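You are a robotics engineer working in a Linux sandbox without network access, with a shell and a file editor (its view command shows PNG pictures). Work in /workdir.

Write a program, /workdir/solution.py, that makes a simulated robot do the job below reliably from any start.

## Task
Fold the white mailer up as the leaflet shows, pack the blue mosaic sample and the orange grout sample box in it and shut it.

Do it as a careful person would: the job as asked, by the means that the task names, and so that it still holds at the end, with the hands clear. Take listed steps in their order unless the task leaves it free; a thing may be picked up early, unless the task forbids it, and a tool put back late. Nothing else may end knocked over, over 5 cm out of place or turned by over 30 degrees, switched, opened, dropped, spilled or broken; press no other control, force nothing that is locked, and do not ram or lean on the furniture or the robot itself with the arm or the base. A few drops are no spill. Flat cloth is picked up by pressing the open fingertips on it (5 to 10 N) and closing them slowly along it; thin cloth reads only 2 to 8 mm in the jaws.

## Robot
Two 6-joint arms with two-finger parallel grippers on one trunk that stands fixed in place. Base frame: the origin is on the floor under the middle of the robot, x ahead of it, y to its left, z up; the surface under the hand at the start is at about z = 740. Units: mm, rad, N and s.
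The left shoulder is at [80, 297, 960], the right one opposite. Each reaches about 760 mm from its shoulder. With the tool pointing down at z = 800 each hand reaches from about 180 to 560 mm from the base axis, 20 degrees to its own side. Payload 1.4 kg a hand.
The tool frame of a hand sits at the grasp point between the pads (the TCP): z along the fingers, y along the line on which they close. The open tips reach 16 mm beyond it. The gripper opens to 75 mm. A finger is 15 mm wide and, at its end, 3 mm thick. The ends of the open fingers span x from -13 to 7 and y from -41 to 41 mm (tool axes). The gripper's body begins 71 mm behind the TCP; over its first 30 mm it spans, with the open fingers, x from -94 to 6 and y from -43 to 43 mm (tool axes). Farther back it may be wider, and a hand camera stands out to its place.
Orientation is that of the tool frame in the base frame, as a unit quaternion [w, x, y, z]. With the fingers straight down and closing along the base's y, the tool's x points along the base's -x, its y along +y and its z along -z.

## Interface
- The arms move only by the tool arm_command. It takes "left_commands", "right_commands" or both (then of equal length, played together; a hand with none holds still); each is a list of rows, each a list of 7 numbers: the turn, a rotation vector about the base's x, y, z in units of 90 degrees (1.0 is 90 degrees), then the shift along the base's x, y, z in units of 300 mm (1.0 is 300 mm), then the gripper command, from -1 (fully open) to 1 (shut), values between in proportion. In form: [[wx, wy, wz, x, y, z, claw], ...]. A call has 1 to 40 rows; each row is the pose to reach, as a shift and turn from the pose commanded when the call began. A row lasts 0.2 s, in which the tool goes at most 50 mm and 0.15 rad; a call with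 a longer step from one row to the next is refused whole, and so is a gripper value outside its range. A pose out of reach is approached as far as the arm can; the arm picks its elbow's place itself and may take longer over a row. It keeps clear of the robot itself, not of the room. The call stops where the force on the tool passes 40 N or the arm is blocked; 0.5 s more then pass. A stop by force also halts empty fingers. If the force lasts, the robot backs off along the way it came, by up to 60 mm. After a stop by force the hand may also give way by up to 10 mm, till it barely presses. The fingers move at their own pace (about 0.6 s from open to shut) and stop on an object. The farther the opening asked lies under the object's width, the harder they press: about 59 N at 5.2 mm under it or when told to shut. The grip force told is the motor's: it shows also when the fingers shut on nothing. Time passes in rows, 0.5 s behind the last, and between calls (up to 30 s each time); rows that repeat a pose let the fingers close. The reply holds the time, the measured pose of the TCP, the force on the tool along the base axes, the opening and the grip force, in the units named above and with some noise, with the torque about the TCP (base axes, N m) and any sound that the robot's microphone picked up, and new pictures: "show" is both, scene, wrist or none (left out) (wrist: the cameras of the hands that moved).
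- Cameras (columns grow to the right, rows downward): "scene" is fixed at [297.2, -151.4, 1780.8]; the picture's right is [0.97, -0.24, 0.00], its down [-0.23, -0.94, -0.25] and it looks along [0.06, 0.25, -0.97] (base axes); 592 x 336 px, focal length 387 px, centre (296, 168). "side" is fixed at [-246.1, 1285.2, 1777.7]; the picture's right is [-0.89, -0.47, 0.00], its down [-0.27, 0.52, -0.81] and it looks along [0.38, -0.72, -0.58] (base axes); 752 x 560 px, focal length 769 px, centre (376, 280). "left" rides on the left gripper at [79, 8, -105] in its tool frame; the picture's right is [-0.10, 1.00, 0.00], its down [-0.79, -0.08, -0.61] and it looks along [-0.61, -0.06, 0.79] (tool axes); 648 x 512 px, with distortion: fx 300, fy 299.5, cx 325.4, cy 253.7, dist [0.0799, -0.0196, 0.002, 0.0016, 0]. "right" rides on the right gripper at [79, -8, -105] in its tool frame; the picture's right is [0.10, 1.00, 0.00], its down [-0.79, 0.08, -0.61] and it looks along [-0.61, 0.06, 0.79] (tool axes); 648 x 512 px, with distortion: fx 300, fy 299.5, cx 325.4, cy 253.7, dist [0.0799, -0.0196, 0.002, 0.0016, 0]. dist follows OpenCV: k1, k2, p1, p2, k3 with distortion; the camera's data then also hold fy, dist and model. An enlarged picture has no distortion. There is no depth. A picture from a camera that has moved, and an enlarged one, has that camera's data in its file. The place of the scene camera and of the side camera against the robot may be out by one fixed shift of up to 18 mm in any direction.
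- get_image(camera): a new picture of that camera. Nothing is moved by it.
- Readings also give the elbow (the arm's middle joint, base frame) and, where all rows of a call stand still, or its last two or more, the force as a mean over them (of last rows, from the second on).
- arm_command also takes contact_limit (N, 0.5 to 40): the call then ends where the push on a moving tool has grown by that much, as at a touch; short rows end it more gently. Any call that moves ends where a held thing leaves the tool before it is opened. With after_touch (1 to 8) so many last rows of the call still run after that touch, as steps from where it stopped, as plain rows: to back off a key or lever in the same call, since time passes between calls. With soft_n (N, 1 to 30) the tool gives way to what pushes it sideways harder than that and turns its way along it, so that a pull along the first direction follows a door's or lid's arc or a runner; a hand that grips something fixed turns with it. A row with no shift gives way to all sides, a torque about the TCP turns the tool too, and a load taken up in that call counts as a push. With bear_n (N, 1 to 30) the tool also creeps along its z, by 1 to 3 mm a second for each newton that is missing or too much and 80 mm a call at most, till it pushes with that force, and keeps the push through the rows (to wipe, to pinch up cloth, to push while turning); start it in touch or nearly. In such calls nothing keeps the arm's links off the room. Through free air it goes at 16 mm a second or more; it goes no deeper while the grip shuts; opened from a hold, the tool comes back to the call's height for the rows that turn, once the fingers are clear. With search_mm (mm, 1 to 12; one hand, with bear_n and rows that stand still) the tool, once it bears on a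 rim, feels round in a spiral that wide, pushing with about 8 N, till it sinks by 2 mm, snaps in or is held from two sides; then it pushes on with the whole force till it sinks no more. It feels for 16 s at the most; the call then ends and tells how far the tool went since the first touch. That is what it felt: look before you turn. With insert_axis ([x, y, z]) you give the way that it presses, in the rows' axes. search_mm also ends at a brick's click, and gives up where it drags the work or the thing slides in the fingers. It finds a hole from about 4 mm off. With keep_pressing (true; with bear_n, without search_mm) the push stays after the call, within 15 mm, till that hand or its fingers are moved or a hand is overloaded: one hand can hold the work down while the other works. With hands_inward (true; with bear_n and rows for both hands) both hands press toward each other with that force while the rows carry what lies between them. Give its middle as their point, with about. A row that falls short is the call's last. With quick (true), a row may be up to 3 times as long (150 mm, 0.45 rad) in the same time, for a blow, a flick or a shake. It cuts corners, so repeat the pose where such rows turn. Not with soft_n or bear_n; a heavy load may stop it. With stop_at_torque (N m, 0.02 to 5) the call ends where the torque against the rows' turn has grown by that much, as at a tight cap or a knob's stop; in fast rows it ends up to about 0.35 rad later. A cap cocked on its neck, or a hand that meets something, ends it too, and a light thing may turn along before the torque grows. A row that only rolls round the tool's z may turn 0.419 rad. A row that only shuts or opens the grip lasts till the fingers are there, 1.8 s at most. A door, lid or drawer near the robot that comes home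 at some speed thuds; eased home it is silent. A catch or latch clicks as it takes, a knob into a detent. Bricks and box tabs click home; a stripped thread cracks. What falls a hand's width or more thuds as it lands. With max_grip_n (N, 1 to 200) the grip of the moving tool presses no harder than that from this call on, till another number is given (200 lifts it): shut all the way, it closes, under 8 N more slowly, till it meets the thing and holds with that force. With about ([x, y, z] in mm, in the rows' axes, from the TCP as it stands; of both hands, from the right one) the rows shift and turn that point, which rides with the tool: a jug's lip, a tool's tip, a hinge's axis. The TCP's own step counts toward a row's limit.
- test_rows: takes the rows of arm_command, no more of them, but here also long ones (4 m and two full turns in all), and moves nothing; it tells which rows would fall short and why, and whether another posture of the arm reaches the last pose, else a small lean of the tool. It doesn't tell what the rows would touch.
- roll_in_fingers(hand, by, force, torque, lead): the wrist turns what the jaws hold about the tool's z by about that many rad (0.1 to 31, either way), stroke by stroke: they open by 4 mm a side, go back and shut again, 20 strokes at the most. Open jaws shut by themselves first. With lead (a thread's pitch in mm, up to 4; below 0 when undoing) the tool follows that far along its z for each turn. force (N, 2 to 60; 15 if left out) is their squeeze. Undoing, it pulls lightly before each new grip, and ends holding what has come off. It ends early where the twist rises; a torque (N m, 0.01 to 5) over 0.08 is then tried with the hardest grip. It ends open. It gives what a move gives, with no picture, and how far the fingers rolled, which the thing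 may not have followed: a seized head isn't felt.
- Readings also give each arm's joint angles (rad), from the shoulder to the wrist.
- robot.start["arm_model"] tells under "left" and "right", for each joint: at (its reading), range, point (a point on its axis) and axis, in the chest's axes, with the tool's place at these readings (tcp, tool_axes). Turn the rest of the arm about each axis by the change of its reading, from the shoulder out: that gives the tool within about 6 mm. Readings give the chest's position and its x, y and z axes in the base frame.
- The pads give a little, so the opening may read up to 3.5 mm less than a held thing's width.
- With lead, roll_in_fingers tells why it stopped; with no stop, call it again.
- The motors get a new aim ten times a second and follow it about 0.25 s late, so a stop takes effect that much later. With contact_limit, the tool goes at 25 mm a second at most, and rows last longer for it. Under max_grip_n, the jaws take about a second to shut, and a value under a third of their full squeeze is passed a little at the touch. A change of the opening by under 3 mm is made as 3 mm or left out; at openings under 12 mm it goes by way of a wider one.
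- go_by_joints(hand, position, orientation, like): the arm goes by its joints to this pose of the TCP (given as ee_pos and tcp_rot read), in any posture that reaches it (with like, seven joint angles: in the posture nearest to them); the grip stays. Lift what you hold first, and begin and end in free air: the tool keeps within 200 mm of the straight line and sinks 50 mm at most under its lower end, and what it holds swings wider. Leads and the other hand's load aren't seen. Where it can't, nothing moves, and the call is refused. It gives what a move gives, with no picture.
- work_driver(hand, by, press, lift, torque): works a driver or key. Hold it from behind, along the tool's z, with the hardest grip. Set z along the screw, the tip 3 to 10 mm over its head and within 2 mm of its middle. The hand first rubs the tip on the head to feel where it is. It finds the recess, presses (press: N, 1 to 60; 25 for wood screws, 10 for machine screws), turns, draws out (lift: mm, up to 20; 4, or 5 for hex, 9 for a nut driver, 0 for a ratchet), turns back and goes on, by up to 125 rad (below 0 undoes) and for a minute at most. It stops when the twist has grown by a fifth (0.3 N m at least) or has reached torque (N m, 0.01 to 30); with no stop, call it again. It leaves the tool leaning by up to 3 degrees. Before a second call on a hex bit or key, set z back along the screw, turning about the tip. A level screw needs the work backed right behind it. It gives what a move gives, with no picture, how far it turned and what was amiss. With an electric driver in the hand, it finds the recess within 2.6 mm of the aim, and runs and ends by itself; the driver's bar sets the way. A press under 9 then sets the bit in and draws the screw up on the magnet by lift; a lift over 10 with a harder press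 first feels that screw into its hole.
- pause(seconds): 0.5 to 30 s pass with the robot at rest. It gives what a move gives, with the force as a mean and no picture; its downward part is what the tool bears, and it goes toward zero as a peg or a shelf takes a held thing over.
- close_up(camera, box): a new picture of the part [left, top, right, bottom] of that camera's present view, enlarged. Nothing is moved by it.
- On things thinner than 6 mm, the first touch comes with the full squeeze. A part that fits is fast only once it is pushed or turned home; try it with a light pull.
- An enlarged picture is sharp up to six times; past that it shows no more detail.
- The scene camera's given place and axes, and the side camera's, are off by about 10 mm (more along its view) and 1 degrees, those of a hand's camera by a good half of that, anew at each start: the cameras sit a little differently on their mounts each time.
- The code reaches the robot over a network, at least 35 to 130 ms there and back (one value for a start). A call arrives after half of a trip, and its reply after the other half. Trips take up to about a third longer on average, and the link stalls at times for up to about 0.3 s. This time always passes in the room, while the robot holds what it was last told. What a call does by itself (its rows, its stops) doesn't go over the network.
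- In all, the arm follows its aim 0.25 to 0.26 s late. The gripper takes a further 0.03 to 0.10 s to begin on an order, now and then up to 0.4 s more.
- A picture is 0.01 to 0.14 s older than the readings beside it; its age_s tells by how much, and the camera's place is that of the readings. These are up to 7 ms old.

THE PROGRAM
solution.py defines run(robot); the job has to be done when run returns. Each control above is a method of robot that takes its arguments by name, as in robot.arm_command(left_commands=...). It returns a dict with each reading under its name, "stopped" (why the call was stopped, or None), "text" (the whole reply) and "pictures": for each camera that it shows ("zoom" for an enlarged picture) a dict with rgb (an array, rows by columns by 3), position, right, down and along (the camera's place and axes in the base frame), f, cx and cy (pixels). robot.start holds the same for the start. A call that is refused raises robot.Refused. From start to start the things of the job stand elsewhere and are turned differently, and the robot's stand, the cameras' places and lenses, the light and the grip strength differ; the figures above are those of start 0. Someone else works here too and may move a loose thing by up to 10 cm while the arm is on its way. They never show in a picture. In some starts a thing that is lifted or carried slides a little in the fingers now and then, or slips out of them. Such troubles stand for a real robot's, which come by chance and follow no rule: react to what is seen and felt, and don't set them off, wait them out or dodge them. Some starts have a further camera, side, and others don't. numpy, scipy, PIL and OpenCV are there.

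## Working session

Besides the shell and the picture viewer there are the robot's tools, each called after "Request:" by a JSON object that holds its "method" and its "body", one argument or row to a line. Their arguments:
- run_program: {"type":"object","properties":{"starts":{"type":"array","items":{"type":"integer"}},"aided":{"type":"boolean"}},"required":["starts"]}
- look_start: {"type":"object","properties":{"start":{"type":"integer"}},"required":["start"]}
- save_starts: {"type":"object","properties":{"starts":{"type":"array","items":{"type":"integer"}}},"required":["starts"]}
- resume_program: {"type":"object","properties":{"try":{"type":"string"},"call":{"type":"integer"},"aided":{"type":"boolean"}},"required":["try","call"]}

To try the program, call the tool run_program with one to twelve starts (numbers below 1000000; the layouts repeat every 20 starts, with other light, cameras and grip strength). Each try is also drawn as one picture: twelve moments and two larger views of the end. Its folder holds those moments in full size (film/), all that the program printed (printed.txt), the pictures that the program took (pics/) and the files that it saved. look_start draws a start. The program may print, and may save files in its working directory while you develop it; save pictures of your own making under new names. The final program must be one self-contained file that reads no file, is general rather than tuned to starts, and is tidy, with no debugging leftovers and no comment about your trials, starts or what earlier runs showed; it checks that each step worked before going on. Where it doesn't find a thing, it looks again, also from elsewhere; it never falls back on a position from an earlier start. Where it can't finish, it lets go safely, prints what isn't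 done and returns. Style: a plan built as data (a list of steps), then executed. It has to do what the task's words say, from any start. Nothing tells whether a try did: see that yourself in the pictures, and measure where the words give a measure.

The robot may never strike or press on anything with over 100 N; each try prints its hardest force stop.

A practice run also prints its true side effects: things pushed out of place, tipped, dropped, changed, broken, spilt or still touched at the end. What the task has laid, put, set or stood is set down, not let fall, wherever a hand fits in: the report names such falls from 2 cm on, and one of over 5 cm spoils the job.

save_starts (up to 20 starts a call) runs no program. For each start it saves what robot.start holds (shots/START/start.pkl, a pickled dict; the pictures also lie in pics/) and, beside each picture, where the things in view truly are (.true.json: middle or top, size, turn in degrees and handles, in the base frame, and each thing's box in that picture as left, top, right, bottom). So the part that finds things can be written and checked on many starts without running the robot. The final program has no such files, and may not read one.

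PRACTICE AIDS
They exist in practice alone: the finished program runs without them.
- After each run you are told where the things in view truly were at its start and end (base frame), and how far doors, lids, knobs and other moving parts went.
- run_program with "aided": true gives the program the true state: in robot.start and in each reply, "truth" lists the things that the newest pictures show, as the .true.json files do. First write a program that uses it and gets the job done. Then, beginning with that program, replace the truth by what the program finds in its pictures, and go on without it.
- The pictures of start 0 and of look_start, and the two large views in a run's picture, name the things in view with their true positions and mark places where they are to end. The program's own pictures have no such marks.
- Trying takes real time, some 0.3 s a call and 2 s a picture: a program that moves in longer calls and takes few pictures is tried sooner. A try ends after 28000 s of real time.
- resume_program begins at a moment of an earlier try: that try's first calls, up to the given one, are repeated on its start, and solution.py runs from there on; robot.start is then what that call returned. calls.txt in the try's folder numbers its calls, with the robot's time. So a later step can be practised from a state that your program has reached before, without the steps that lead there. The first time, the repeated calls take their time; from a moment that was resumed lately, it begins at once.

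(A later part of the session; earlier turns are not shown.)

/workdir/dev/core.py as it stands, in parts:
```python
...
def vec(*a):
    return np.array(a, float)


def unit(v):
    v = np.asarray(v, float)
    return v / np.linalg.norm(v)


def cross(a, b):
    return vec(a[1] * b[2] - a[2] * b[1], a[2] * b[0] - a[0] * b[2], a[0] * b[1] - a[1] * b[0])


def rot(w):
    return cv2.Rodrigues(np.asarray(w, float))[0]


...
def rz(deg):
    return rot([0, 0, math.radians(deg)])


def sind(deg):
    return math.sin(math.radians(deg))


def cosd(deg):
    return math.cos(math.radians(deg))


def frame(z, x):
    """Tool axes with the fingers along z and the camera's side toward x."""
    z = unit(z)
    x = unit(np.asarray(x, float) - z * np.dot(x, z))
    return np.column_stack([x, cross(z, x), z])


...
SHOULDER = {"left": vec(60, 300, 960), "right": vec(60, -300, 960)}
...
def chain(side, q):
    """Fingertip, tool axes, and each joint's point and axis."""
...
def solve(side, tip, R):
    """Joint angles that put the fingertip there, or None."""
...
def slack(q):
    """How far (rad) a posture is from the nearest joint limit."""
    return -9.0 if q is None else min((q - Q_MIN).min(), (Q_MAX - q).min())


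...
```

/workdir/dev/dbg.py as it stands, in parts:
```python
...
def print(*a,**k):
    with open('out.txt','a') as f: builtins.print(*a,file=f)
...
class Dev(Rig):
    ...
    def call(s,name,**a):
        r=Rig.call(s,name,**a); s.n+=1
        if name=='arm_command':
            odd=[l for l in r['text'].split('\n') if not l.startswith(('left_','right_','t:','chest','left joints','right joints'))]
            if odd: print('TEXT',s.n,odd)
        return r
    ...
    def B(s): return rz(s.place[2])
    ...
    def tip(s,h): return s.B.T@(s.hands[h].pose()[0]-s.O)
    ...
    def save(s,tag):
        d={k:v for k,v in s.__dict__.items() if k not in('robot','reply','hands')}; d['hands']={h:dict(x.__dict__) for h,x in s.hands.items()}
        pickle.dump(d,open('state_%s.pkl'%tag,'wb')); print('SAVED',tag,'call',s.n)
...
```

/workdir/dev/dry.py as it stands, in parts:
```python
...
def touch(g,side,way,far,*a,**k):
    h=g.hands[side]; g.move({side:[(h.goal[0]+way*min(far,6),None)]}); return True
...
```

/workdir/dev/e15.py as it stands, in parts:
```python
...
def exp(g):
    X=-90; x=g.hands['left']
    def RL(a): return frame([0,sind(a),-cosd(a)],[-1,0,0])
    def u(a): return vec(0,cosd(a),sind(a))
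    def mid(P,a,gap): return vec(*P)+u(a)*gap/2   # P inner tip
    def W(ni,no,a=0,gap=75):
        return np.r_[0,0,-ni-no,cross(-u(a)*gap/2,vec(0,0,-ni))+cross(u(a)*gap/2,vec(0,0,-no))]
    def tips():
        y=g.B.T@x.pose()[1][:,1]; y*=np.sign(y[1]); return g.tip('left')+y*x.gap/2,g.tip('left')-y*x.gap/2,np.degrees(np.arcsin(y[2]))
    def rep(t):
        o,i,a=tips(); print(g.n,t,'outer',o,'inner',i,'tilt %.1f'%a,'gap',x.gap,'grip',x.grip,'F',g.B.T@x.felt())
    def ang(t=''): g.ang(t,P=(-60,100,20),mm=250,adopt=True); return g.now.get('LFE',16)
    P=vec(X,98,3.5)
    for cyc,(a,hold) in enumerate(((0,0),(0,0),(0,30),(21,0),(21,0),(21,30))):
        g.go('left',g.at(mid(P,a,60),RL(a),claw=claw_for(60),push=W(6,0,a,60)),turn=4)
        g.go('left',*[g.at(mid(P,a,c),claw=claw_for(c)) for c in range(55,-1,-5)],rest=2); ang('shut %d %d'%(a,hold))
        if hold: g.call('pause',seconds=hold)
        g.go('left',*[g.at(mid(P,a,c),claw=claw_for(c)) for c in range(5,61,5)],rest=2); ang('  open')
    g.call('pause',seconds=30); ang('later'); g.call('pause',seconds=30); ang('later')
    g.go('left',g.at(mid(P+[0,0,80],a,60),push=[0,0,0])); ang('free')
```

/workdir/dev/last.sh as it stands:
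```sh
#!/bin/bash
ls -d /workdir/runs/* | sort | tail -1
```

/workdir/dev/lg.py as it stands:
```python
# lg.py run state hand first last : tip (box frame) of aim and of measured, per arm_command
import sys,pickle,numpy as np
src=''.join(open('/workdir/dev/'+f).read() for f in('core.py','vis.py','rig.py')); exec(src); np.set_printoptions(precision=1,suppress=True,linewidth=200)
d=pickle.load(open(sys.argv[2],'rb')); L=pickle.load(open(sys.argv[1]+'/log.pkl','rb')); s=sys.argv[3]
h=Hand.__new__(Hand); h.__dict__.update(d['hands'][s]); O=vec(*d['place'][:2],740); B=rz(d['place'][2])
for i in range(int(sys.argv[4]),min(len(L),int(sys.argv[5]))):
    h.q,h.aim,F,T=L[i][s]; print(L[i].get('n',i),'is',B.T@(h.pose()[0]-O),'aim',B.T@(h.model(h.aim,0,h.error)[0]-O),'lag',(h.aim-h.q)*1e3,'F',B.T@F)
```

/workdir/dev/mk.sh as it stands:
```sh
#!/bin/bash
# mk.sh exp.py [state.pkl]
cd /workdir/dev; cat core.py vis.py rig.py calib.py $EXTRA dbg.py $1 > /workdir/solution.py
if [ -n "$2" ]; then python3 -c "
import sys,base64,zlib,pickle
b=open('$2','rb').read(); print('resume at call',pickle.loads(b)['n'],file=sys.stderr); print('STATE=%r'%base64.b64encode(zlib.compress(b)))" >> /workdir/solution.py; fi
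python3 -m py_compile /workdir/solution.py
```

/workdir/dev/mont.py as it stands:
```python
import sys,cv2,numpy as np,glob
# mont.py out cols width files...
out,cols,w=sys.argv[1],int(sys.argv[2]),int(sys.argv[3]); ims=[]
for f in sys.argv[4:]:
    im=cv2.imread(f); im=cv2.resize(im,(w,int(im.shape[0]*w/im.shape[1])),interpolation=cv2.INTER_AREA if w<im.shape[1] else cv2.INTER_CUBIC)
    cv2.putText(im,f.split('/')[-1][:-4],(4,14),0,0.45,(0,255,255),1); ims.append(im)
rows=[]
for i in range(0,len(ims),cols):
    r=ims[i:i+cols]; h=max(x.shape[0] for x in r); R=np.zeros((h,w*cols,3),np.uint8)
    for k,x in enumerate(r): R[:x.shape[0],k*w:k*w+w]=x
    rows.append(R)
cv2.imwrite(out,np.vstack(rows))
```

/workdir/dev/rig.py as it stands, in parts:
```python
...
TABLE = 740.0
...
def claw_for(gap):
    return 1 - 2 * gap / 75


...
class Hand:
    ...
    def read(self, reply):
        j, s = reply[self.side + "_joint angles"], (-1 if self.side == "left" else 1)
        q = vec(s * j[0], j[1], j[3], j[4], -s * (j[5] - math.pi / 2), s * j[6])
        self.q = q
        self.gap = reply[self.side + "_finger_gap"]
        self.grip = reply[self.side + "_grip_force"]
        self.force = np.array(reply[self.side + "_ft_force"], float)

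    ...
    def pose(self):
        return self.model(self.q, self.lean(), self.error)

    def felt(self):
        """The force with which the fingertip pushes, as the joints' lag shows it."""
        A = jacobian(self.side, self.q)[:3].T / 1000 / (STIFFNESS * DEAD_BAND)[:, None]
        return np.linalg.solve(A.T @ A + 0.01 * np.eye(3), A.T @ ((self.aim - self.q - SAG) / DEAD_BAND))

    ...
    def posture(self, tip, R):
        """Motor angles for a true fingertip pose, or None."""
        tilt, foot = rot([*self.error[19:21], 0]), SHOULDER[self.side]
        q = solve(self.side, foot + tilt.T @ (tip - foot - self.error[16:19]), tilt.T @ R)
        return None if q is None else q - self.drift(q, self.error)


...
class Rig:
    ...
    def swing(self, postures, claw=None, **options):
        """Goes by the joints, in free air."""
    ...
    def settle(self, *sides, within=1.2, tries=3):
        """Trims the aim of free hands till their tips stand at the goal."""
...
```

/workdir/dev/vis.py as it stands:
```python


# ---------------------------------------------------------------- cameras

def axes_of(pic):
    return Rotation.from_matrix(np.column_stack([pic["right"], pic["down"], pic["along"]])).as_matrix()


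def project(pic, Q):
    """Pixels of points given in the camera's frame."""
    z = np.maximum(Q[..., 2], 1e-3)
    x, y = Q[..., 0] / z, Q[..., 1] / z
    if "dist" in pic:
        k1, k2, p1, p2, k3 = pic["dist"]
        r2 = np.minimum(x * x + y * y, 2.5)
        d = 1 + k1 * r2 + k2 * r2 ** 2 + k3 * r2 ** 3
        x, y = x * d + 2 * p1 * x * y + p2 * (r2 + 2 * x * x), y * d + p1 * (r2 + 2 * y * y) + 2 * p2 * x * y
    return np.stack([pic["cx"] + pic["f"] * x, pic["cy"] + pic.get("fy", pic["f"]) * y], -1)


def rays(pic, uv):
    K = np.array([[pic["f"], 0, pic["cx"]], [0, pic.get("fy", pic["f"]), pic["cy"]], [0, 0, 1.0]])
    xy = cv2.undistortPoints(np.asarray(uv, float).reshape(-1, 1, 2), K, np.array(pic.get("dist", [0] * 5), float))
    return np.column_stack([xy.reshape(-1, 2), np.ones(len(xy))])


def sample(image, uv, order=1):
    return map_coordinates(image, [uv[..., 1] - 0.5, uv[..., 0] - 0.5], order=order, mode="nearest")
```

Request:
{"method": "resume_program", "body": {
  "try": "034_start3",
  "call": 88,
  "aided": true
}}

```text
start 3: the program ran to its end; ended at 321 s after 38 calls; force stops 0; side effects: none; picture: runs/035_start3/film.png
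truly, at the start (base frame, mm): white mailer middle [397.0, 145.0, 741.0], turned -91.0 degrees; blue mosaic sample middle [439.0, -185.0, 760.0], turned -83.0 degrees; white mailer inside top [401.0, 145.0, 743.0], turned -91.0 degrees; orange grout sample box middle [528.0, -176.0, 761.0], turned -88.0 degrees; white mailer front wall middle [302.0, 147.0, 741.0], turned to 0.0 degrees (shut 90.0, open 0.0); white mailer left front ear middle [305.0, 275.0, 741.0], turned to -0.0 degrees (shut 90.0, open 0.0); white mailer left outer wall middle [400.0, 280.0, 741.0], turned to 0.0 degrees (shut 90.0, open 0.0); white mailer left wall top middle [400.0, 314.0, 741.0], turned to 0.0 degrees (shut 90.0, open 0.0); white mailer back wall middle [493.0, 143.0, 741.0], turned to -0.0 degrees (shut 90.0, open 0.0); white mailer left back ear middle [494.0, 271.0, 741.0], turned to 0.0 degrees (shut 90.0, open 0.0); white mailer right front ear middle [300.0, 18.0, 741.0], turned to -0.0 degrees (shut 90.0, open 0.0); white mailer left inner wall middle [401.0, 349.0, 741.0], turned to 0.0 degrees (shut 90.0, open 0.0); white mailer right outer wall middle [394.0, 10.0, 741.0], turned to 0.0 degrees (shut 90.0, open 0.0); blue work shorts middle [514.0, -368.0, 772.0], its own corners (two of the hem, then the upper outer ends) [[554.0, -320.0, 741.0], [444.0, -340.0, 741.0], [427.0, -317.0, 766.0], [557.0, -277.0, 745.0]], the middle of its top edge [429.0, -360.0, 785.0], 20% lying open; white mailer right wall top middle [393.0, -25.0, 741.0], turned to 0.0 degrees (shut 90.0, open 0.0); white mailer right back ear middle [489.0, 14.0, 741.0], turned to 0.0 degrees (shut 90.0, open 0.0)
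truly, at the end (base frame, mm): white mailer middle [398.0, 183.0, 742.0], turned -96.0 degrees; blue mosaic sample middle [439.0, -185.0, 760.0], turned -83.0 degrees; white mailer inside top [402.0, 182.0, 743.0], turned -96.0 degrees; orange grout sample box middle [528.0, -176.0, 761.0], turned -88.0 degrees; white mailer left front ear middle [316.0, 304.0, 768.0], turned to 66.5 degrees (shut 90.0, open 0.0); white mailer left outer wall middle [413.0, 317.0, 742.0], turned to 0.0 degrees (shut 90.0, open 0.0); white mailer left wall top middle [416.0, 351.0, 742.0], turned to 0.0 degrees (shut 90.0, open 0.0); white mailer front wall middle [303.0, 193.0, 742.0], turned to -0.0 degrees (shut 90.0, open 0.0); white mailer left inner wall middle [420.0, 386.0, 742.0], turned to -0.0 degrees (shut 90.0, open 0.0); white mailer left back ear middle [506.0, 300.0, 742.0], turned to 0.0 degrees (shut 90.0, open 0.0); white mailer back wall middle [493.0, 172.0, 742.0], turned to -0.0 degrees (shut 90.0, open 0.0); white mailer right front ear middle [290.0, 65.0, 742.0], turned to 0.0 degrees (shut 90.0, open 0.0); white mailer right outer wall middle [383.0, 48.0, 742.0], turned to -0.0 degrees (shut 90.0, open 0.0); white mailer left lid wing middle [600.0, 277.0, 742.0], turned to 0.0 degrees (shut 90.0, open 0.0); white mailer right wall top middle [379.0, 14.0, 741.0], turned to -0.0 degrees (shut 90.0, open 0.0); white mailer lid middle [586.0, 162.0, 741.0], turned to 0.0 degrees (shut 90.0, open 0.0)
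truly, parts that move: white mailer front wall turns from 90 (shut) to 0 (open) degrees: 0 at the start, -0.1 to 0.1 on the way, -0 at the end; white mailer left front ear turns from 90 (shut) to 0 (open) degrees: -0 at the start, -0 to 113.1 on the way, 66.5 at the end; white mailer left outer wall turns from 90 (shut) to 0 (open) degrees: 0 at the start, 0 to 0 on the way, 0 at the end; white mailer left wall top turns from 90 (shut) to 0 (open) degrees: 0 at the start, 0 to 0 on the way, 0 at the end; white mailer back wall turns from 90 (shut) to 0 (open) degrees: -0 at the start, -0 to -0 on the way, -0 at the end; white mailer left back ear turns from 90 (shut) to 0 (open) degrees: 0 at the start, 0 to 0 on the way, 0 at the end; white mailer right front ear turns from 90 (shut) to 0 (open) degrees: -0 at the start, -0 to -0 on the way, 0 at the end; white mailer left inner wall turns from 90 (shut) to 0 (open) degrees: 0 at the start, 0 to 0 on the way, -0 at the end
```

```bash
cd /workdir/dev; cat $(./last.sh)/out.txt
```

```text
91 shut 0 0 box (array([0., 0., 0.]), 742.0, 0) LFE=92
93   open box (array([0., 0., 0.]), 742.0, 0) LFE=47
96 shut 0 0 box (array([0., 0., 0.]), 742.0, 0) LFE=92
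98   open box (array([0., 0., 0.]), 742.0, 0) LFE=50
101 shut 0 30 box (array([0., 0., 0.]), 742.0, 0) LFE=92
104   open box (array([0., 0., 0.]), 742.0, 0) LFE=53
107 shut 21 0 box (array([0., 0., 0.]), 742.0, 0) LFE=113
109   open box (array([0., 0., 0.]), 742.0, 0) LFE=60
112 shut 21 0 box (array([0., 0., 0.]), 742.0, 0) LFE=112
114   open box (array([0., 0., 0.]), 742.0, 0) LFE=62
117 shut 21 30 box (array([0., 0., 0.]), 742.0, 0) LFE=113
120   open box (array([0., 0., 0.]), 742.0, 0) LFE=66
122 later box (array([0., 0., 0.]), 742.0, 0) LFE=66
124 later box (array([0., 0., 0.]), 742.0, 0) LFE=66
126 free box (array([0., 0., 0.]), 742.0, 0) LFE=66
```

```bash
cd /workdir/dev
python3 - <<'E'
s=open('e15.py').read()
s=s.replace("((0,0),(0,0),(0,30),(21,0),(21,0),(21,30))","((21,0),(21,0),(21,0),(21,0),(21,0),(21,0),(21,60),(21,120),(21,240))").replace("if hold: g.call('pause',seconds=hold)","for _ in range(hold//30): g.call('pause',seconds=30)").replace("; ang('shut %d %d'%(a,hold))","; print(a,hold,g.reply['t'])")
open('e15.py','w').write(s)
E
./mk.sh e15.py ../runs/034_start3/state_c.pkl
```

```text
resume at call 88
```

Request:
{"method": "resume_program", "body": {
  "try": "034_start3",
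  "call": 88,
  "aided": true
}}

```text
start 3: the program ran to its end; ended at 712 s after 56 calls; force stops 0; side effects: none; picture: runs/036_start3/film.png
truly, at the start (base frame, mm): white mailer middle [397.0, 145.0, 741.0], turned -91.0 degrees; blue mosaic sample middle [439.0, -185.0, 760.0], turned -83.0 degrees; white mailer inside top [401.0, 145.0, 743.0], turned -91.0 degrees; orange grout sample box middle [528.0, -176.0, 761.0], turned -88.0 degrees; white mailer front wall middle [302.0, 147.0, 741.0], turned to 0.0 degrees (shut 90.0, open 0.0); white mailer left front ear middle [305.0, 275.0, 741.0], turned to -0.0 degrees (shut 90.0, open 0.0); white mailer left outer wall middle [400.0, 280.0, 741.0], turned to 0.0 degrees (shut 90.0, open 0.0); white mailer left wall top middle [400.0, 314.0, 741.0], turned to 0.0 degrees (shut 90.0, open 0.0); white mailer back wall middle [493.0, 143.0, 741.0], turned to -0.0 degrees (shut 90.0, open 0.0); white mailer left back ear middle [494.0, 271.0, 741.0], turned to 0.0 degrees (shut 90.0, open 0.0); white mailer right front ear middle [300.0, 18.0, 741.0], turned to -0.0 degrees (shut 90.0, open 0.0); white mailer left inner wall middle [401.0, 349.0, 741.0], turned to 0.0 degrees (shut 90.0, open 0.0); white mailer right outer wall middle [394.0, 10.0, 741.0], turned to 0.0 degrees (shut 90.0, open 0.0); blue work shorts middle [514.0, -368.0, 772.0], its own corners (two of the hem, then the upper outer ends) [[554.0, -320.0, 741.0], [444.0, -340.0, 741.0], [427.0, -317.0, 766.0], [557.0, -277.0, 745.0]], the middle of its top edge [429.0, -360.0, 785.0], 20% lying open; white mailer right wall top middle [393.0, -25.0, 741.0], turned to 0.0 degrees (shut 90.0, open 0.0); white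 mailer right back ear middle [489.0, 14.0, 741.0], turned to 0.0 degrees (shut 90.0, open 0.0)
truly, at the end (base frame, mm): white mailer middle [401.0, 232.0, 742.0], turned -97.0 degrees; blue mosaic sample middle [439.0, -185.0, 760.0], turned -83.0 degrees; white mailer inside top [405.0, 231.0, 743.0], turned -97.0 degrees; orange grout sample box middle [528.0, -176.0, 761.0], turned -88.0 degrees; white mailer left front ear middle [320.0, 349.0, 769.0], turned to 74.1 degrees (shut 90.0, open 0.0); white mailer left outer wall middle [417.0, 366.0, 742.0], turned to 0.0 degrees (shut 90.0, open 0.0); white mailer left wall top middle [421.0, 400.0, 742.0], turned to -0.0 degrees (shut 90.0, open 0.0); white mailer front wall middle [306.0, 243.0, 741.0], turned to 0.0 degrees (shut 90.0, open 0.0); white mailer left inner wall middle [425.0, 434.0, 742.0], turned to -0.0 degrees (shut 90.0, open 0.0); white mailer left back ear middle [510.0, 348.0, 742.0], turned to 0.0 degrees (shut 90.0, open 0.0); white mailer back wall middle [496.0, 220.0, 742.0], turned to -0.0 degrees (shut 90.0, open 0.0); white mailer right front ear middle [292.0, 115.0, 742.0], turned to 0.0 degrees (shut 90.0, open 0.0); white mailer right outer wall middle [385.0, 97.0, 742.0], turned to 0.0 degrees (shut 90.0, open 0.0); white mailer left lid wing middle [604.0, 324.0, 742.0], turned to 0.0 degrees (shut 90.0, open 0.0); white mailer lid middle [589.0, 209.0, 741.0], turned to 0.0 degrees (shut 90.0, open 0.0); white mailer right wall top middle [381.0, 63.0, 742.0], turned to -0.0 degrees (shut 90.0, open 0.0)
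truly, parts that move: white mailer front wall turns from 90 (shut) to 0 (open) degrees: 0 at the start, -0.1 to 0 on the way, 0 at the end; white mailer left front ear turns from 90 (shut) to 0 (open) degrees: -0 at the start, -0 to 117.7 on the way, 74.1 at the end; white mailer left outer wall turns from 90 (shut) to 0 (open) degrees: 0 at the start, 0 to 0.1 on the way, 0 at the end; white mailer left wall top turns from 90 (shut) to 0 (open) degrees: 0 at the start, 0 to 0 on the way, -0 at the end; white mailer back wall turns from 90 (shut) to 0 (open) degrees: -0 at the start, -0.1 to -0 on the way, -0 at the end; white mailer left back ear turns from 90 (shut) to 0 (open) degrees: 0 at the start, 0 to 0 on the way, 0 at the end; white mailer right front ear turns from 90 (shut) to 0 (open) degrees: -0 at the start, -0 to -0 on the way, 0 at the end; white mailer left inner wall turns from 90 (shut) to 0 (open) degrees: 0 at the start, 0 to 0 on the way, -0 at the end
```

```bash
cd /workdir/dev; cat $(./last.sh)/out.txt
```

```text
21 0 154.4
92   open box (array([0., 0., 0.]), 742.0, 0) LFE=93
21 0 162.6
96   open box (array([0., 0., 0.]), 742.0, 0) LFE=74
21 0 170.5
100   open box (array([0., 0., 0.]), 742.0, 0) LFE=74
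21 0 178.3
104   open box (array([0., 0., 0.]), 742.0, 0) LFE=74
21 0 186.1
108   open box (array([0., 0., 0.]), 742.0, 0) LFE=74
21 0 194.0
112   open box (array([0., 0., 0.]), 742.0, 0) LFE=74
21 60 201.8
118   open box (array([0., 0., 0.]), 742.0, 0) LFE=74
21 120 270.8
126   open box (array([0., 0., 0.]), 742.0, 0) LFE=74
21 240 400.9
138   open box (array([0., 0., 0.]), 742.0, 0) LFE=74
140 later box (array([0., 0., 0.]), 742.0, 0) LFE=74
142 later box (array([0., 0., 0.]), 742.0, 0) LFE=74
144 free box (array([0., 0., 0.]), 742.0, 0) LFE=74
```

```bash
cd /workdir/dev; ls ../runs/036_start3/pics/*.png | head -20; ls ../runs/036_start3/film; python3 mont.py /tmp/m.png 3 480 $(ls ../runs/036_start3/pics/*.png | sed -n '2,3p;10p') ../runs/036_start3/film/0[3-5]*
```

```text
../runs/036_start3/pics/120_zoom.png
../runs/036_start3/pics/124_zoom.png
../runs/036_start3/pics/129_zoom.png
../runs/036_start3/pics/134_zoom.png
../runs/036_start3/pics/139_zoom.png
../runs/036_start3/pics/143_zoom.png
../runs/036_start3/pics/152_zoom.png
../runs/036_start3/pics/164_zoom.png
../runs/036_start3/pics/183_zoom.png
../runs/036_start3/pics/186_zoom.png
../runs/036_start3/pics/188_zoom.png
../runs/036_start3/pics/190_zoom.png
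00_147s.png
01_167s.png
02_190s.png
03_202s.png
04_263s.png
05_332s.png
06_393s.png
07_462s.png
08_523s.png
09_554s.png
10_645s.png
11_712s.png
```

View /tmp/m.png

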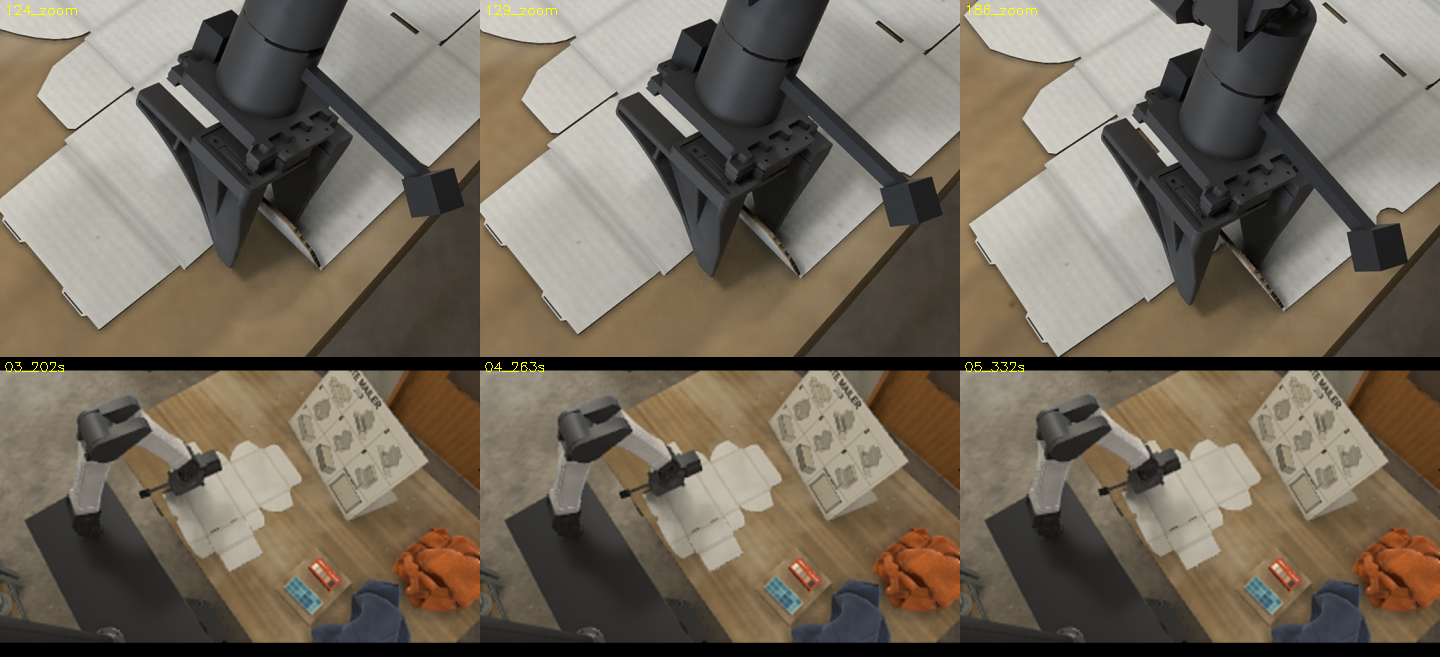

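```bash
cd /workdir/dev; python3 mont.py /tmp/m.png 2 600 ../runs/036_start3/pics/12[04]_zoom.png; python3 lg.py ../runs/036_start3 ../runs/034_start3/state_c.pkl left 0 7; sed -n '86,100p' ../runs/036_start3/calls.txt | cut -c1-200
```

```text
89 is [-90.1 135.1  16.4] aim [-88.3 121.9   5.5] lag [-10.3  26.4  -4.6 -34.9 -44.1 -25.9] F [-0.5  3.   6.7]
90 is [-90.6 104.   38.7] aim [-89.6  90.8  -6.6] lag [  20.    86.    52.9 -198.9  -94.3  -17.9] F [ 0.2 -6.5 30.4]
91 is [-87.2 126.3  15.9] aim [-87.2 125.8   9.1] lag [ 10.7   4.2  19.4 -42.9 -21.1   4.1] F [ 0.7 -2.1  5.6]
93 is [-82.2 155.9  13.1] aim [-83.6 169.6   9.5] lag [ 10.1  11.   21.4 -35.9  54.5  11.1] F [ 2.9 -5.6  9.4]
94 is [-82.6 151.1   5.8] aim [-85.5 134.4  -6.2] lag [-16.2  24.3   4.1 -30.7 -63.7 -27.1] F [-0.7  3.8  6.4]
95 is [-81.6 175.6  16.7] aim [-83.6 169.6   9.5] lag [  5.1   4.   16.4 -30.9 -44.5  -4.9] F [ 2.  -1.5  5.5]
97 is [-82.1 176.5  14.7] aim [-86.9 174.5   4.5] lag [  6.2  19.7  20.7 -38.1 -24.3  -6. ] F [ 0.4 -1.5 11. ]
86 146.8 s arm_command
87 146.8 s close_up
88 148.4 s arm_command
89 150.4 s arm_command
90 154.4 s arm_command
91 157.8 s arm_command
92 157.9 s close_up
93 159.2 s arm_command
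94 162.6 s arm_command
95 166.0 s arm_command
96 166.1 s close_up
97 167.1 s arm_command
98 170.5 s arm_command
99 173.8 s arm_command
100 173.9 s close_up
```

View /tmp/m.png

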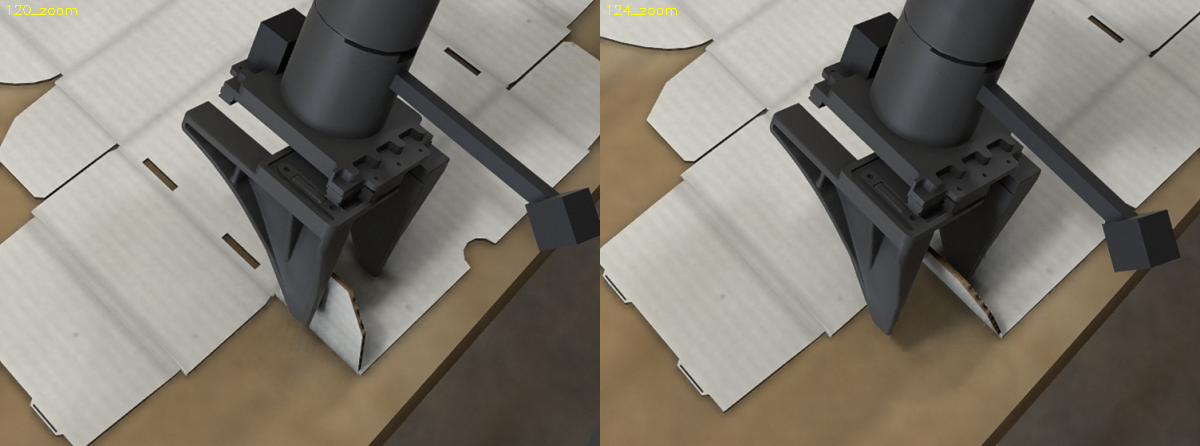

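```bash
cd /workdir/dev
cat > an9.py <<'E'
exec(''.join(open(f).read() for f in('core.py',)))
np.set_printoptions(precision=2,suppress=True,linewidth=200)
def RR(u,a,tau,flip):
    n=vec(0,0,1); h=cross(u,n); c=u*cosd(a)+n*sind(a); z=u*sind(a)-n*cosd(a)
    z=z*cosd(tau)+h*sind(tau); return frame(z,cross(c,z)*flip)
for C in ((397,145),(400,60),(350,100)):
  print(C)
  for name,H,u in (('front',(-64,0),vec(-1,0,0)),('back',(64,0),vec(1,0,0)),('left',(0,170),vec(0,1,0)),('right',(0,-170),vec(0,-1,0))):
    for side in SHOULDER:
        best=[]
        for s in (-60,0,60):
            for tau in range(-40,41,10):
                for flip in (1,-1):
                    P=vec(C[0]+H[0],C[1]+H[1],743)+cross(u,vec(0,0,1))*s; amax=-9
                    for a in range(0,75,5):
                        R=RR(u,a,tau,flip)
                        if slack(solve(side,P,R))<0.08: break
                        amax=a
                    best.append((amax,-abs(tau),s,tau,flip))
        best.sort(reverse=True); print('  ',name,side,[b[:1]+b[2:] for b in best[:4]])
E
python3 an9.py
```

```text
(397, 145)
   front left [(60, -60, -40, 1), (55, -60, -30, 1), (55, 0, -40, 1), (50, 0, -20, 1)]
   front right [(55, -60, 40, 1), (45, 0, 40, 1), (40, -60, 30, 1), (30, -60, 20, 1)]
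   back left [(70, 60, 0, 1), (70, 0, 0, 1), (70, 60, 10, 1), (70, 60, -10, 1)]
   back right [(70, 60, -20, -1), (70, 60, -30, -1), (70, 60, -40, -1), (70, 0, -40, -1)]
   left left [(70, 0, 0, 1), (70, -60, 0, 1), (70, 60, 10, 1), (70, 0, 10, 1)]
   left right [(-9, 60, 0, 1), (-9, 60, 0, -1), (-9, 0, 0, 1), (-9, 0, 0, -1)]
   right left [(70, 60, 0, -1), (70, 0, 0, -1), (70, 60, 10, -1), (70, 60, -10, -1)]
   right right [(55, 60, -40, -1), (55, 0, -40, -1), (50, -60, -40, -1), (45, 60, -30, -1)]
(400, 60)
   front left [(60, 0, -40, 1), (55, 60, -40, 1), (55, -60, -40, -1), (50, 60, -20, 1)]
   front right [(55, 0, 40, 1), (55, -60, 40, 1), (45, 0, 30, 1), (45, -60, 30, 1)]
   back left [(70, 60, 0, 1), (70, 0, 0, 1), (70, -60, 0, 1), (70, 60, 10, 1)]
   back right [(70, 60, 0, -1), (70, 60, -10, -1), (70, 60, -20, -1), (70, 0, -20, -1)]
   left left [(70, -60, 10, 1), (70, 60, 20, 1), (70, 0, 20, 1), (70, -60, 20, 1)]
   left right [(70, -60, 40, -1), (-9, 60, 0, 1), (-9, 60, 0, -1), (-9, 0, 0, 1)]
   right left [(70, 60, 0, -1), (70, 60, -10, -1), (70, 60, -20, -1), (70, 0, -20, -1)]
   right right [(70, 60, -40, -1), (70, 0, -40, -1), (70, -60, -40, -1), (60, 60, -30, -1)]
(350, 100)
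   front left [(65, 60, -40, 1), (65, 0, -40, 1), (60, 60, -30, 1), (60, 0, -30, 1)]
   front right [(65, 0, 40, 1), (65, -60, 40, 1), (55, -60, 30, 1), (55, 60, 40, 1)]
   back left [(70, 60, 0, 1), (70, 0, 0, 1), (70, 60, 10, 1), (70, 60, -10, 1)]
   back right [(70, 60, 0, -1), (70, 60, -10, -1), (70, 60, -20, -1), (70, 0, -20, -1)]
   left left [(70, -60, 0, 1), (70, 60, 10, 1), (70, 0, 10, 1), (70, -60, 10, 1)]
   left right [(-9, 60, 0, 1), (-9, 60, 0, -1), (-9, 0, 0, 1), (-9, 0, 0, -1)]
   right left [(70, 60, 0, -1), (70, 0, 0, -1), (70, 60, 10, -1), (70, 60, -10, -1)]
   right right [(65, -60, -40, -1), (60, 60, -40, -1), (60, 0, -40, -1), (55, 60, -30, -1)]
```

```bash
cd /workdir/dev; cat > pin.py <<'E'
DN=vec(0,0,-1); UP=-DN
class Pinch:
    def __init__(s,g,side,H,u,b,tau,flip,key):
        s.g,s.side,s.H,s.u,s.b,s.tau,s.flip,s.key=g,side,vec(*H),vec(*u),b,tau,flip,key; s.x=g.hands[side]; s.h=cross(s.u,UP)
    def ax(s,a): return s.u*cosd(a)+UP*sind(a)
    def R(s,a):
        z=(s.u*sind(a)-UP*cosd(a))*cosd(s.tau)+s.h*sind(s.tau); return frame(z,cross(s.ax(a),z)*s.flip)
    def at(s,out,z,a,gap,claw=None,ni=None,no=0,L=0):
        c=s.ax(a); P=s.H+s.u*out+UP*z; push=None
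        if ni is not None:
            fi,fo=DN*ni,DN*no-s.u*L; push=np.r_[fi+fo,cross(c*gap/2,fo-fi)]
        return s.g.at(P+c*gap/2,s.R(a),None if claw is None else claw_for(claw),push)
    def go(s,*st,**k): s.g.go(s.side,*st,**k)
    def tips(s):
        y=s.g.B.T@s.x.pose()[1][:,1]; y*=np.sign(y@(s.u+UP*.3)); p=s.g.tip(s.side)-s.H
        f=lambda v:vec(v@s.u,v[2])
        return f(p+y*s.x.gap/2),f(p-y*s.x.gap/2),np.degrees(np.arcsin(y[2]))
    def rep(s,t):
        o,i,a=s.tips(); F=s.g.B.T@s.x.felt(); print(s.g.n,t,'outer',o,'inner',i,'tilt %.1f'%a,'gap',s.x.gap,'grip',s.x.grip,'F',vec(F@s.u,F[2]))
    def ang(s,t=''): s.g.ang(t,P=s.H+UP*20,mm=260); return s.g.now.get(s.key,20)
    def first(s,top=33,N=26,L=7,S=11):
        g,x=s.g,s.x; A=-2.5; c=s.b+6.5
        g.swing({s.side:x.posture(*s.at(-3,70,A,c)[:2])},claw_for(c))
        s.go(s.at(-3,12,A,c)); g.settle(s.side); g.touch(s.side,DN,15,4); s.rep('touch')
        o,z=s.tips()[1]
        s.go(s.at(o,z,A,c,ni=N-3,no=3,L=2)); s.rep('press')
        while x.grip<2 and c>s.b-6:
            c-=3.2; s.go(s.at(o,z,A,x.gap-2,claw=c,ni=N-2,no=2,L=2),rest=2); s.rep('close')
        s.go(s.at(s.tips()[1][0],z,A,x.gap,ni=N-2,no=2,L=L))
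        if x.grip<S-2: c-=3.2; s.go(g.at(None,claw=claw_for(c)),rest=2); s.rep('close')
        o=s.tips()[1][0]
        for a in range(3,top+1,5):
            s.go(s.at(o,z-1,a,x.gap,ni=N+2,no=-3,L=L),turn=1.7); s.rep('a%d'%a)
            if x.grip<2: break
        s.ang('top'); s.z=z
E
cat > e16.py <<'E'
def exp(g):
    p=Pinch(g,'left',(-64,0,0),(-1,0,0),62.7,-20,1,'FW'); p.H[1]=-25; x=p.x
    p.first(); g.save('a'); z=p.z; a=p.tips()[2]
    p.go(p.at(-2,z,a,70,claw=70,ni=6),rest=2)
    for cyc in range(4):
        p.go(p.at(-4,z,-1,72,claw=72,ni=6),turn=4); th=p.ang('rest')
        if th<3: return
        c=62.7*cosd(th)+1.5*sind(th)+4+2
        p.go(p.at(-4,z,-1,c,claw=c,ni=20,L=3),rest=2)
        if th>33: break
        while x.grip<8 and c>40:
            c-=3.2; p.go(p.at(-3,z,-1,c,claw=c),rest=2)
        p.rep('grip')
        for a in range(5,46,10):
            p.go(p.at(-1,z,a,x.gap,ni=22,no=-4,L=4),turn=2.5); p.rep('a%d'%a)
            if x.grip<1: break
            if x.grip<8: c-=3.2; p.go(p.at(-1,z,a,c+2,claw=c),rest=2)
        p.ang('rolled')
        p.go(p.at(-2,z,a,72,claw=72,ni=8),rest=2)
    g.save('b')
E
EXTRA= ./mk.sh "pin.py e16.py" ../runs/007_start3/state_cal.pkl && python3 dry.py
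```

```text
dry ok 0.9s
resume at call 20
```

Request:
{"method": "resume_program", "body": {
  "try": "007_start3",
  "call": 20,
  "aided": true
}}

```text
start 3: the program ran to its end; ended at 88 s after 18 calls; force stops 0; side effects: sample mailer is still touched; picture: runs/037_start3/film.png
truly, at the start (base frame, mm): white mailer middle [397.0, 145.0, 741.0], turned -91.0 degrees; blue mosaic sample middle [439.0, -185.0, 760.0], turned -83.0 degrees; white mailer inside top [401.0, 145.0, 743.0], turned -91.0 degrees; orange grout sample box middle [528.0, -176.0, 761.0], turned -88.0 degrees; white mailer front wall middle [302.0, 147.0, 741.0], turned to 0.0 degrees (shut 90.0, open 0.0); white mailer left front ear middle [305.0, 275.0, 741.0], turned to -0.0 degrees (shut 90.0, open 0.0); white mailer left outer wall middle [400.0, 280.0, 741.0], turned to 0.0 degrees (shut 90.0, open 0.0); white mailer left wall top middle [400.0, 314.0, 741.0], turned to 0.0 degrees (shut 90.0, open 0.0); white mailer back wall middle [493.0, 143.0, 741.0], turned to -0.0 degrees (shut 90.0, open 0.0); white mailer left back ear middle [494.0, 271.0, 741.0], turned to 0.0 degrees (shut 90.0, open 0.0); white mailer right front ear middle [300.0, 18.0, 741.0], turned to -0.0 degrees (shut 90.0, open 0.0); white mailer left inner wall middle [401.0, 349.0, 741.0], turned to 0.0 degrees (shut 90.0, open 0.0); white mailer right outer wall middle [394.0, 10.0, 741.0], turned to 0.0 degrees (shut 90.0, open 0.0); blue work shorts middle [514.0, -368.0, 772.0], its own corners (two of the hem, then the upper outer ends) [[554.0, -320.0, 741.0], [444.0, -340.0, 741.0], [427.0, -317.0, 766.0], [557.0, -277.0, 745.0]], the middle of its top edge [429.0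, -360.0, 785.0], 20% lying open; white mailer right wall top middle [393.0, -25.0, 741.0], turned to 0.0 degrees (shut 90.0, open 0.0); white mailer right back ear middle [489.0, 14.0, 741.0], turned to 0.0 degrees (shut 90.0, open 0.0)
truly, at the end (base frame, mm): white mailer middle [397.0, 147.0, 742.0], turned -91.0 degrees; blue mosaic sample middle [439.0, -185.0, 760.0], turned -83.0 degrees; white mailer inside top [401.0, 146.0, 743.0], turned -91.0 degrees; orange grout sample box middle [528.0, -176.0, 761.0], turned -88.0 degrees; white mailer front wall middle [302.0, 149.0, 742.0], turned to 0.4 degrees (shut 90.0, open 0.0); white mailer right front ear middle [300.0, 20.0, 742.0], turned to 0.0 degrees (shut 90.0, open 0.0); white mailer left front ear middle [306.0, 277.0, 742.0], turned to 0.0 degrees (shut 90.0, open 0.0); white mailer right outer wall middle [394.0, 12.0, 742.0], turned to 0.1 degrees (shut 90.0, open 0.0); white mailer left outer wall middle [401.0, 282.0, 742.0], turned to 0.0 degrees (shut 90.0, open 0.0); white mailer right wall top middle [393.0, -23.0, 742.0], turned to 0.0 degrees (shut 90.0, open 0.0); white mailer back wall middle [493.0, 144.0, 742.0], turned to -0.0 degrees (shut 90.0, open 0.0); white mailer left wall top middle [401.0, 316.0, 742.0], turned to -0.0 degrees (shut 90.0, open 0.0); white mailer right inner wall middle [392.0, -58.0, 742.0], turned to 0.0 degrees (shut 90.0, open 0.0); white mailer right back ear middle [488.0, 16.0, 742.0], turned to 0.0 degrees (shut 90.0, open 0.0); white mailer left back ear middle [495.0, 273.0, 742.0], turned to 0.0 degrees (shut 90.0, open 0.0); white mailer left inner wall middle [402.0, 351.0, 742.0], turned to -0.0 degrees (shut 90.0, open 0.0)
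truly, parts that move: white mailer front wall turns from 90 (shut) to 0 (open) degrees: 0 at the start, 0 to 5.7 on the way, 0.4 at the end; white mailer left front ear turns from 90 (shut) to 0 (open) degrees: -0 at the start, -0 to -0 on the way, 0 at the end; white mailer left outer wall turns from 90 (shut) to 0 (open) degrees: 0 at the start, 0 to 0 on the way, 0 at the end; white mailer left wall top turns from 90 (shut) to 0 (open) degrees: 0 at the start, 0 to 0 on the way, -0 at the end; white mailer back wall turns from 90 (shut) to 0 (open) degrees: -0 at the start, -0 to -0 on the way, -0 at the end; white mailer left back ear turns from 90 (shut) to 0 (open) degrees: 0 at the start, 0 to 0 on the way, 0 at the end; white mailer right front ear turns from 90 (shut) to 0 (open) degrees: -0 at the start, -0 to -0 on the way, 0 at the end; white mailer left inner wall turns from 90 (shut) to 0 (open) degrees: 0 at the start, 0 to 0 on the way, -0 at the end
```

```bash
cd /workdir/dev; cat $(./last.sh)/out.txt
```

```text
29 touch outer [65.3  4.7] inner [-3.7  7.8] tilt -2.6 gap 69.0 grip 0.0 F [-0.8 -5.7]
30 press outer [71.   1.4] inner [2.  2.8] tilt -1.2 gap 69.0 grip 0.0 F [  0.8 -21.8]
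31 close outer [68.8  1.4] inner [2.4 2.9] tilt -1.2 gap 66.4 grip 2.6 F [  0.8 -20.2]
33 close outer [63.6  1.9] inner [-0.   4.5] tilt -2.3 gap 63.7 grip 2.9 F [ -3.6 -23.8]
34 a3 outer [62.5  7.5] inner [-0.8  3.3] tilt 3.8 gap 63.4 grip 1.8 F [ -2.9 -19.4]
35 top box (array([0., 2., 0.]), 742.0, 0) FW=6
SAVED a call 35
38 rest box (array([0., 2., 0.]), 742.0, 0) 
```

```bash
cd /workdir/dev
cat > box.py <<'E'


# ---------------------------------------------------------------- the mailer as hinged panels

def mailer_panels():
    """name: (parent, a point of its crease, the way from the crease to its far edge, outline on the flat blank)."""
    def band(a, b, half):
        return [(a, -half), (b, -half), (b, half), (a, half)]

    panels = {"floor": (None, (0, 0), (1, 0), band(-64, 64, 103)),
              "front": ("floor", (-64, 0), (-1, 0), band(-126.7, -64, 100)),
              "back": ("floor", (64, 0), (1, 0), band(64, 127, 100)),
              "lid": ("back", (127, 0), (1, 0), band(127, 251, 92)),
              "flap": ("lid", (251, 0), (1, 0), [(251, -87.5), (296, -87.5), (309.5, -73), (309.5, 73), (296, 87.5), (251, 87.5)])}
    ear = [(70, 100), (125, 100), (122.5, 135), (110.2, 159.5), (70, 159.5)]
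    wing = [(129.5, 92), (245, 92), (227.5, 146), (183, 146), (165.8, 136.3), (147.5, 122.6), (135.2, 109.5)]
    for side, s in (("left", 1), ("right", -1)):
        for name, parent, crease, outline in (
                ("front ear", "front", 100, [(-x, y) for x, y in ear]), ("back ear", "back", 100, ear), ("wing", "lid", 92, wing),
                ("outer", "floor", 103, [(-65.5, 103), (65.5, 103), (65.5, 166), (-65.5, 166)]),
                ("top", side + " outer", 166, [(-62, 166), (62, 166), (62, 173), (-62, 173)]),
                ("inner", side + " top", 173, [(-61.5, 173), (61.5, 173), (58.2, 233.6), (-58.2, 233.6)])):
            panels[side + " " + name] = (parent, (0, s * crease), (0, s), [(x, s * y) for x, y in outline])
    return panels


PANELS = mailer_panels()
UP, DOWN = vec(0, 0, 1), vec(0, 0, -1)


def folded(angles):
    """Each panel's turn and shift from the flat blank, in the mailer's frame."""
    frames = {"floor": (np.eye(3), np.zeros(3))}
    for name, (parent, point, way, _) in PANELS.items():
        if parent:
            R0, t0 = frames[parent]
            R, p = rot(cross(vec(*way, 0), UP) * math.radians(angles.get(name, 0))), vec(*point, 1.5)
            frames[name] = R0 @ R, t0 + R0 @ (p - R @ p)
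    return frames


def half_planes(outline):
    P = np.array(outline, float)
    N = (np.roll(P, -1, 0) - P)[:, ::-1] * [1, -1]
    N *= np.sign(((P - P.mean(0)) * N).sum(1))[:, None] / np.linalg.norm(N, axis=1)[:, None]
    return N, (N * P).sum(1)


BORDERS = {name: half_planes(panel[3]) for name, panel in PANELS.items()}


def panel_distance(name, frame_, points):
    Q = (points - frame_[1]) @ frame_[0]
    N, d = BORDERS[name]
    beside, above = (Q[:, :2] @ N.T - d).max(1), np.abs(Q[:, 2] - 1.5) - 1.5
    return np.hypot(np.maximum(beside, 0), np.maximum(above, 0)) + np.minimum(np.maximum(beside, above), 0)


# ---------------------------------------------------------------- the robot as balls

def beads(a, b, radius, count):
    return np.column_stack([np.linspace(a, b, count), np.full(count, radius)])


def finger_balls():
    balls = []
    for depth in (1.5, 4, 7, 10, 14, 18, 23, 28, 34, 41, 49, 58, 68):
        r = np.interp(depth, (0, 16, 36, 56, 66), (3, 6, 12, 22, 27)) / 2
        back = np.interp(depth, (0, 16, 36, 51, 66), (-6, -20, -41, -58, -96))
        balls.append(beads((back + r, r, -depth), (6 - r, r, -depth), r, math.ceil((6 - back) / r / 1.7)))
    return np.vstack(balls)


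FINGER = finger_balls()
PALM = np.vstack([beads((-82, y, -96), (-6, y, -96), 14, 5) for y in (-30, -10, 10, 30)]
                 + [beads((-44, 0, -125), (-44, 0, -200), 29, 5), beads((0, 0, -134), (65, 0, -134), 7, 6)])


def arm_balls(side, q, gap):
    """Balls (x, y, z, radius) that fill the hand and the arm; the two fingers come first."""
    tip, R, P, A = chain(side, q)
    finger = FINGER + [0, gap / 2, 0, 0]
    tool = np.vstack([finger, finger * [1, -1, 1, 1], PALM, [85, 8 if side == "left" else -8, -134, 22]])
    tool[:, :3] = tip + tool[:, :3] @ R.T
    return np.vstack([tool, beads(P[4] - 20 * A[4], P[4] + 65 * A[4], 30, 5),
                      beads(P[3], 0.6 * P[3] + 0.4 * P[4] + 40 * A[4], 32, 3), beads(P[3], P[2], 32, 9)])


def block_distance(points, low, high):
    d = np.maximum(vec(*low) - points, points - vec(*high))
    return np.linalg.norm(np.maximum(d, 0), axis=1) + np.minimum(d.max(1), 0)
E
cat > draw.py <<'E'
# offline drawing of mailer + arms (painter's algorithm)
def draw(place,angles,arms,az=200,el=30,size=420,span=520,centre=(0,0,60),text=''):
    O,B=vec(place[0],place[1],TABLE),rz(place[2]); im=np.full((size,size,3),(120,160,190),np.uint8)
    v=vec(cosd(az)*cosd(el),sind(az)*cosd(el),sind(el)); r=unit(cross(UP,v)) if el<89 else vec(-sind(az),cosd(az),0); u=cross(v,r); k=size/span; c=vec(*centre)
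    px=lambda P:np.column_stack([(P-c)@r*k+size/2,size/2-(P-c)@u*k]); items=[]
    for n,(R,t) in folded(angles).items():
        o=np.array(PANELS[n][3],float); N,d=BORDERS[n]; lo,hi=o.min(0),o.max(0)
        G=np.stack(np.meshgrid(np.arange(lo[0],hi[0]+.1,1.2/k),np.arange(lo[1],hi[1]+.1,1.2/k)),-1).reshape(-1,2); e=(G@N.T-d).max(1); G,e=G[e<=0],e[e<=0]
        P=np.column_stack([G,np.full(len(G),1.5)])@R.T+t; sh=170+80*abs(R[:,2]@unit([.3,.5,.8]))
        items.append((P,np.where(e[:,None]>-1.5/k,60,sh)*np.ones(3)))
    for side,(q,gap) in arms.items():
        for *p,rad in arm_balls(side,q,gap):
            p=B.T@(vec(*p)-O); g=np.arange(-rad,rad+.01,.9/k); a,b=[x.ravel() for x in np.meshgrid(g,g)]; m=a*a+b*b<=rad*rad; a,b=a[m],b[m]; h=np.sqrt(rad*rad-a*a-b*b)
            items.append((p+a[:,None]*r+b[:,None]*u+h[:,None]*v,(0.45+0.55*h/rad)[:,None]*(vec(200,90,60) if side=='left' else vec(60,90,200))))
    P=np.vstack([i[0] for i in items]); C=np.vstack([i[1] for i in items]); o=np.argsort(P@v); uv=px(P[o]).astype(int); C=C[o]
    zb=np.full((size,size),-1e9); z=(P@v)[o]
    for du,dv in((0,0),(1,0),(0,1),(1,1)):
        w=uv+[du,dv]; m=((w>=0)&(w<size)).all(1); m[m]&=z[m]>zb[w[m,1],w[m,0]]; im[w[m,1],w[m,0]]=C[m]; zb[w[m,1],w[m,0]]=z[m]
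    cv2.putText(im,text,(4,14),0,.45,(0,0,0),1); return im
def sheet(ims,cols=4,out='/tmp/m.png'):
    ims=ims+[ims[0]*0]*(-len(ims)%cols); cv2.imwrite(out,np.vstack([np.hstack(ims[i:i+cols]) for i in range(0,len(ims),cols)]))
E
cat > an10.py <<'E'
exec(''.join(open(f).read() for f in('core.py','box.py','draw.py')))
A={'front':66,'back':66,'left front ear':66,'left back ear':66,'right front ear':66,'right back ear':66}
R=frame([0,-.66,-.75],[-1,0,0]); q=solve('left',vec(397,145+80,740+45),R)
sheet([draw((397,145,0),A,{},150,30),draw((397,145,0),{**A,'left outer':90,'left top':45,'left inner':45,'left front ear':90,'left back ear':90},{'left':(q,66)},170,15),draw((397,145,0),{**A,'left outer':90,'left front ear':90,'left back ear':90},{},270,0,span=250)],3)
E
python3 an10.py
```

```text
Traceback (most recent call last):
  File "/workdir/dev/an10.py", line 4, in <module>
    sheet([draw((397,145,0),A,{},150,30),draw((397,145,0),{**A,'left outer':90,'left top':45,'left inner':45,'left front ear':90,'left back ear':90},{'left':(q,66)},170,15),draw((397,145,0),{**A,'left outer':90,'left front ear':90,'left back ear':90},{},270,0,span=250)],3)
           ~~~~^^^^^^^^^^^^^^^^^^^^^^^^^
  File "<string>", line 217, in draw
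NameError: name 'TABLE' is not defined
```

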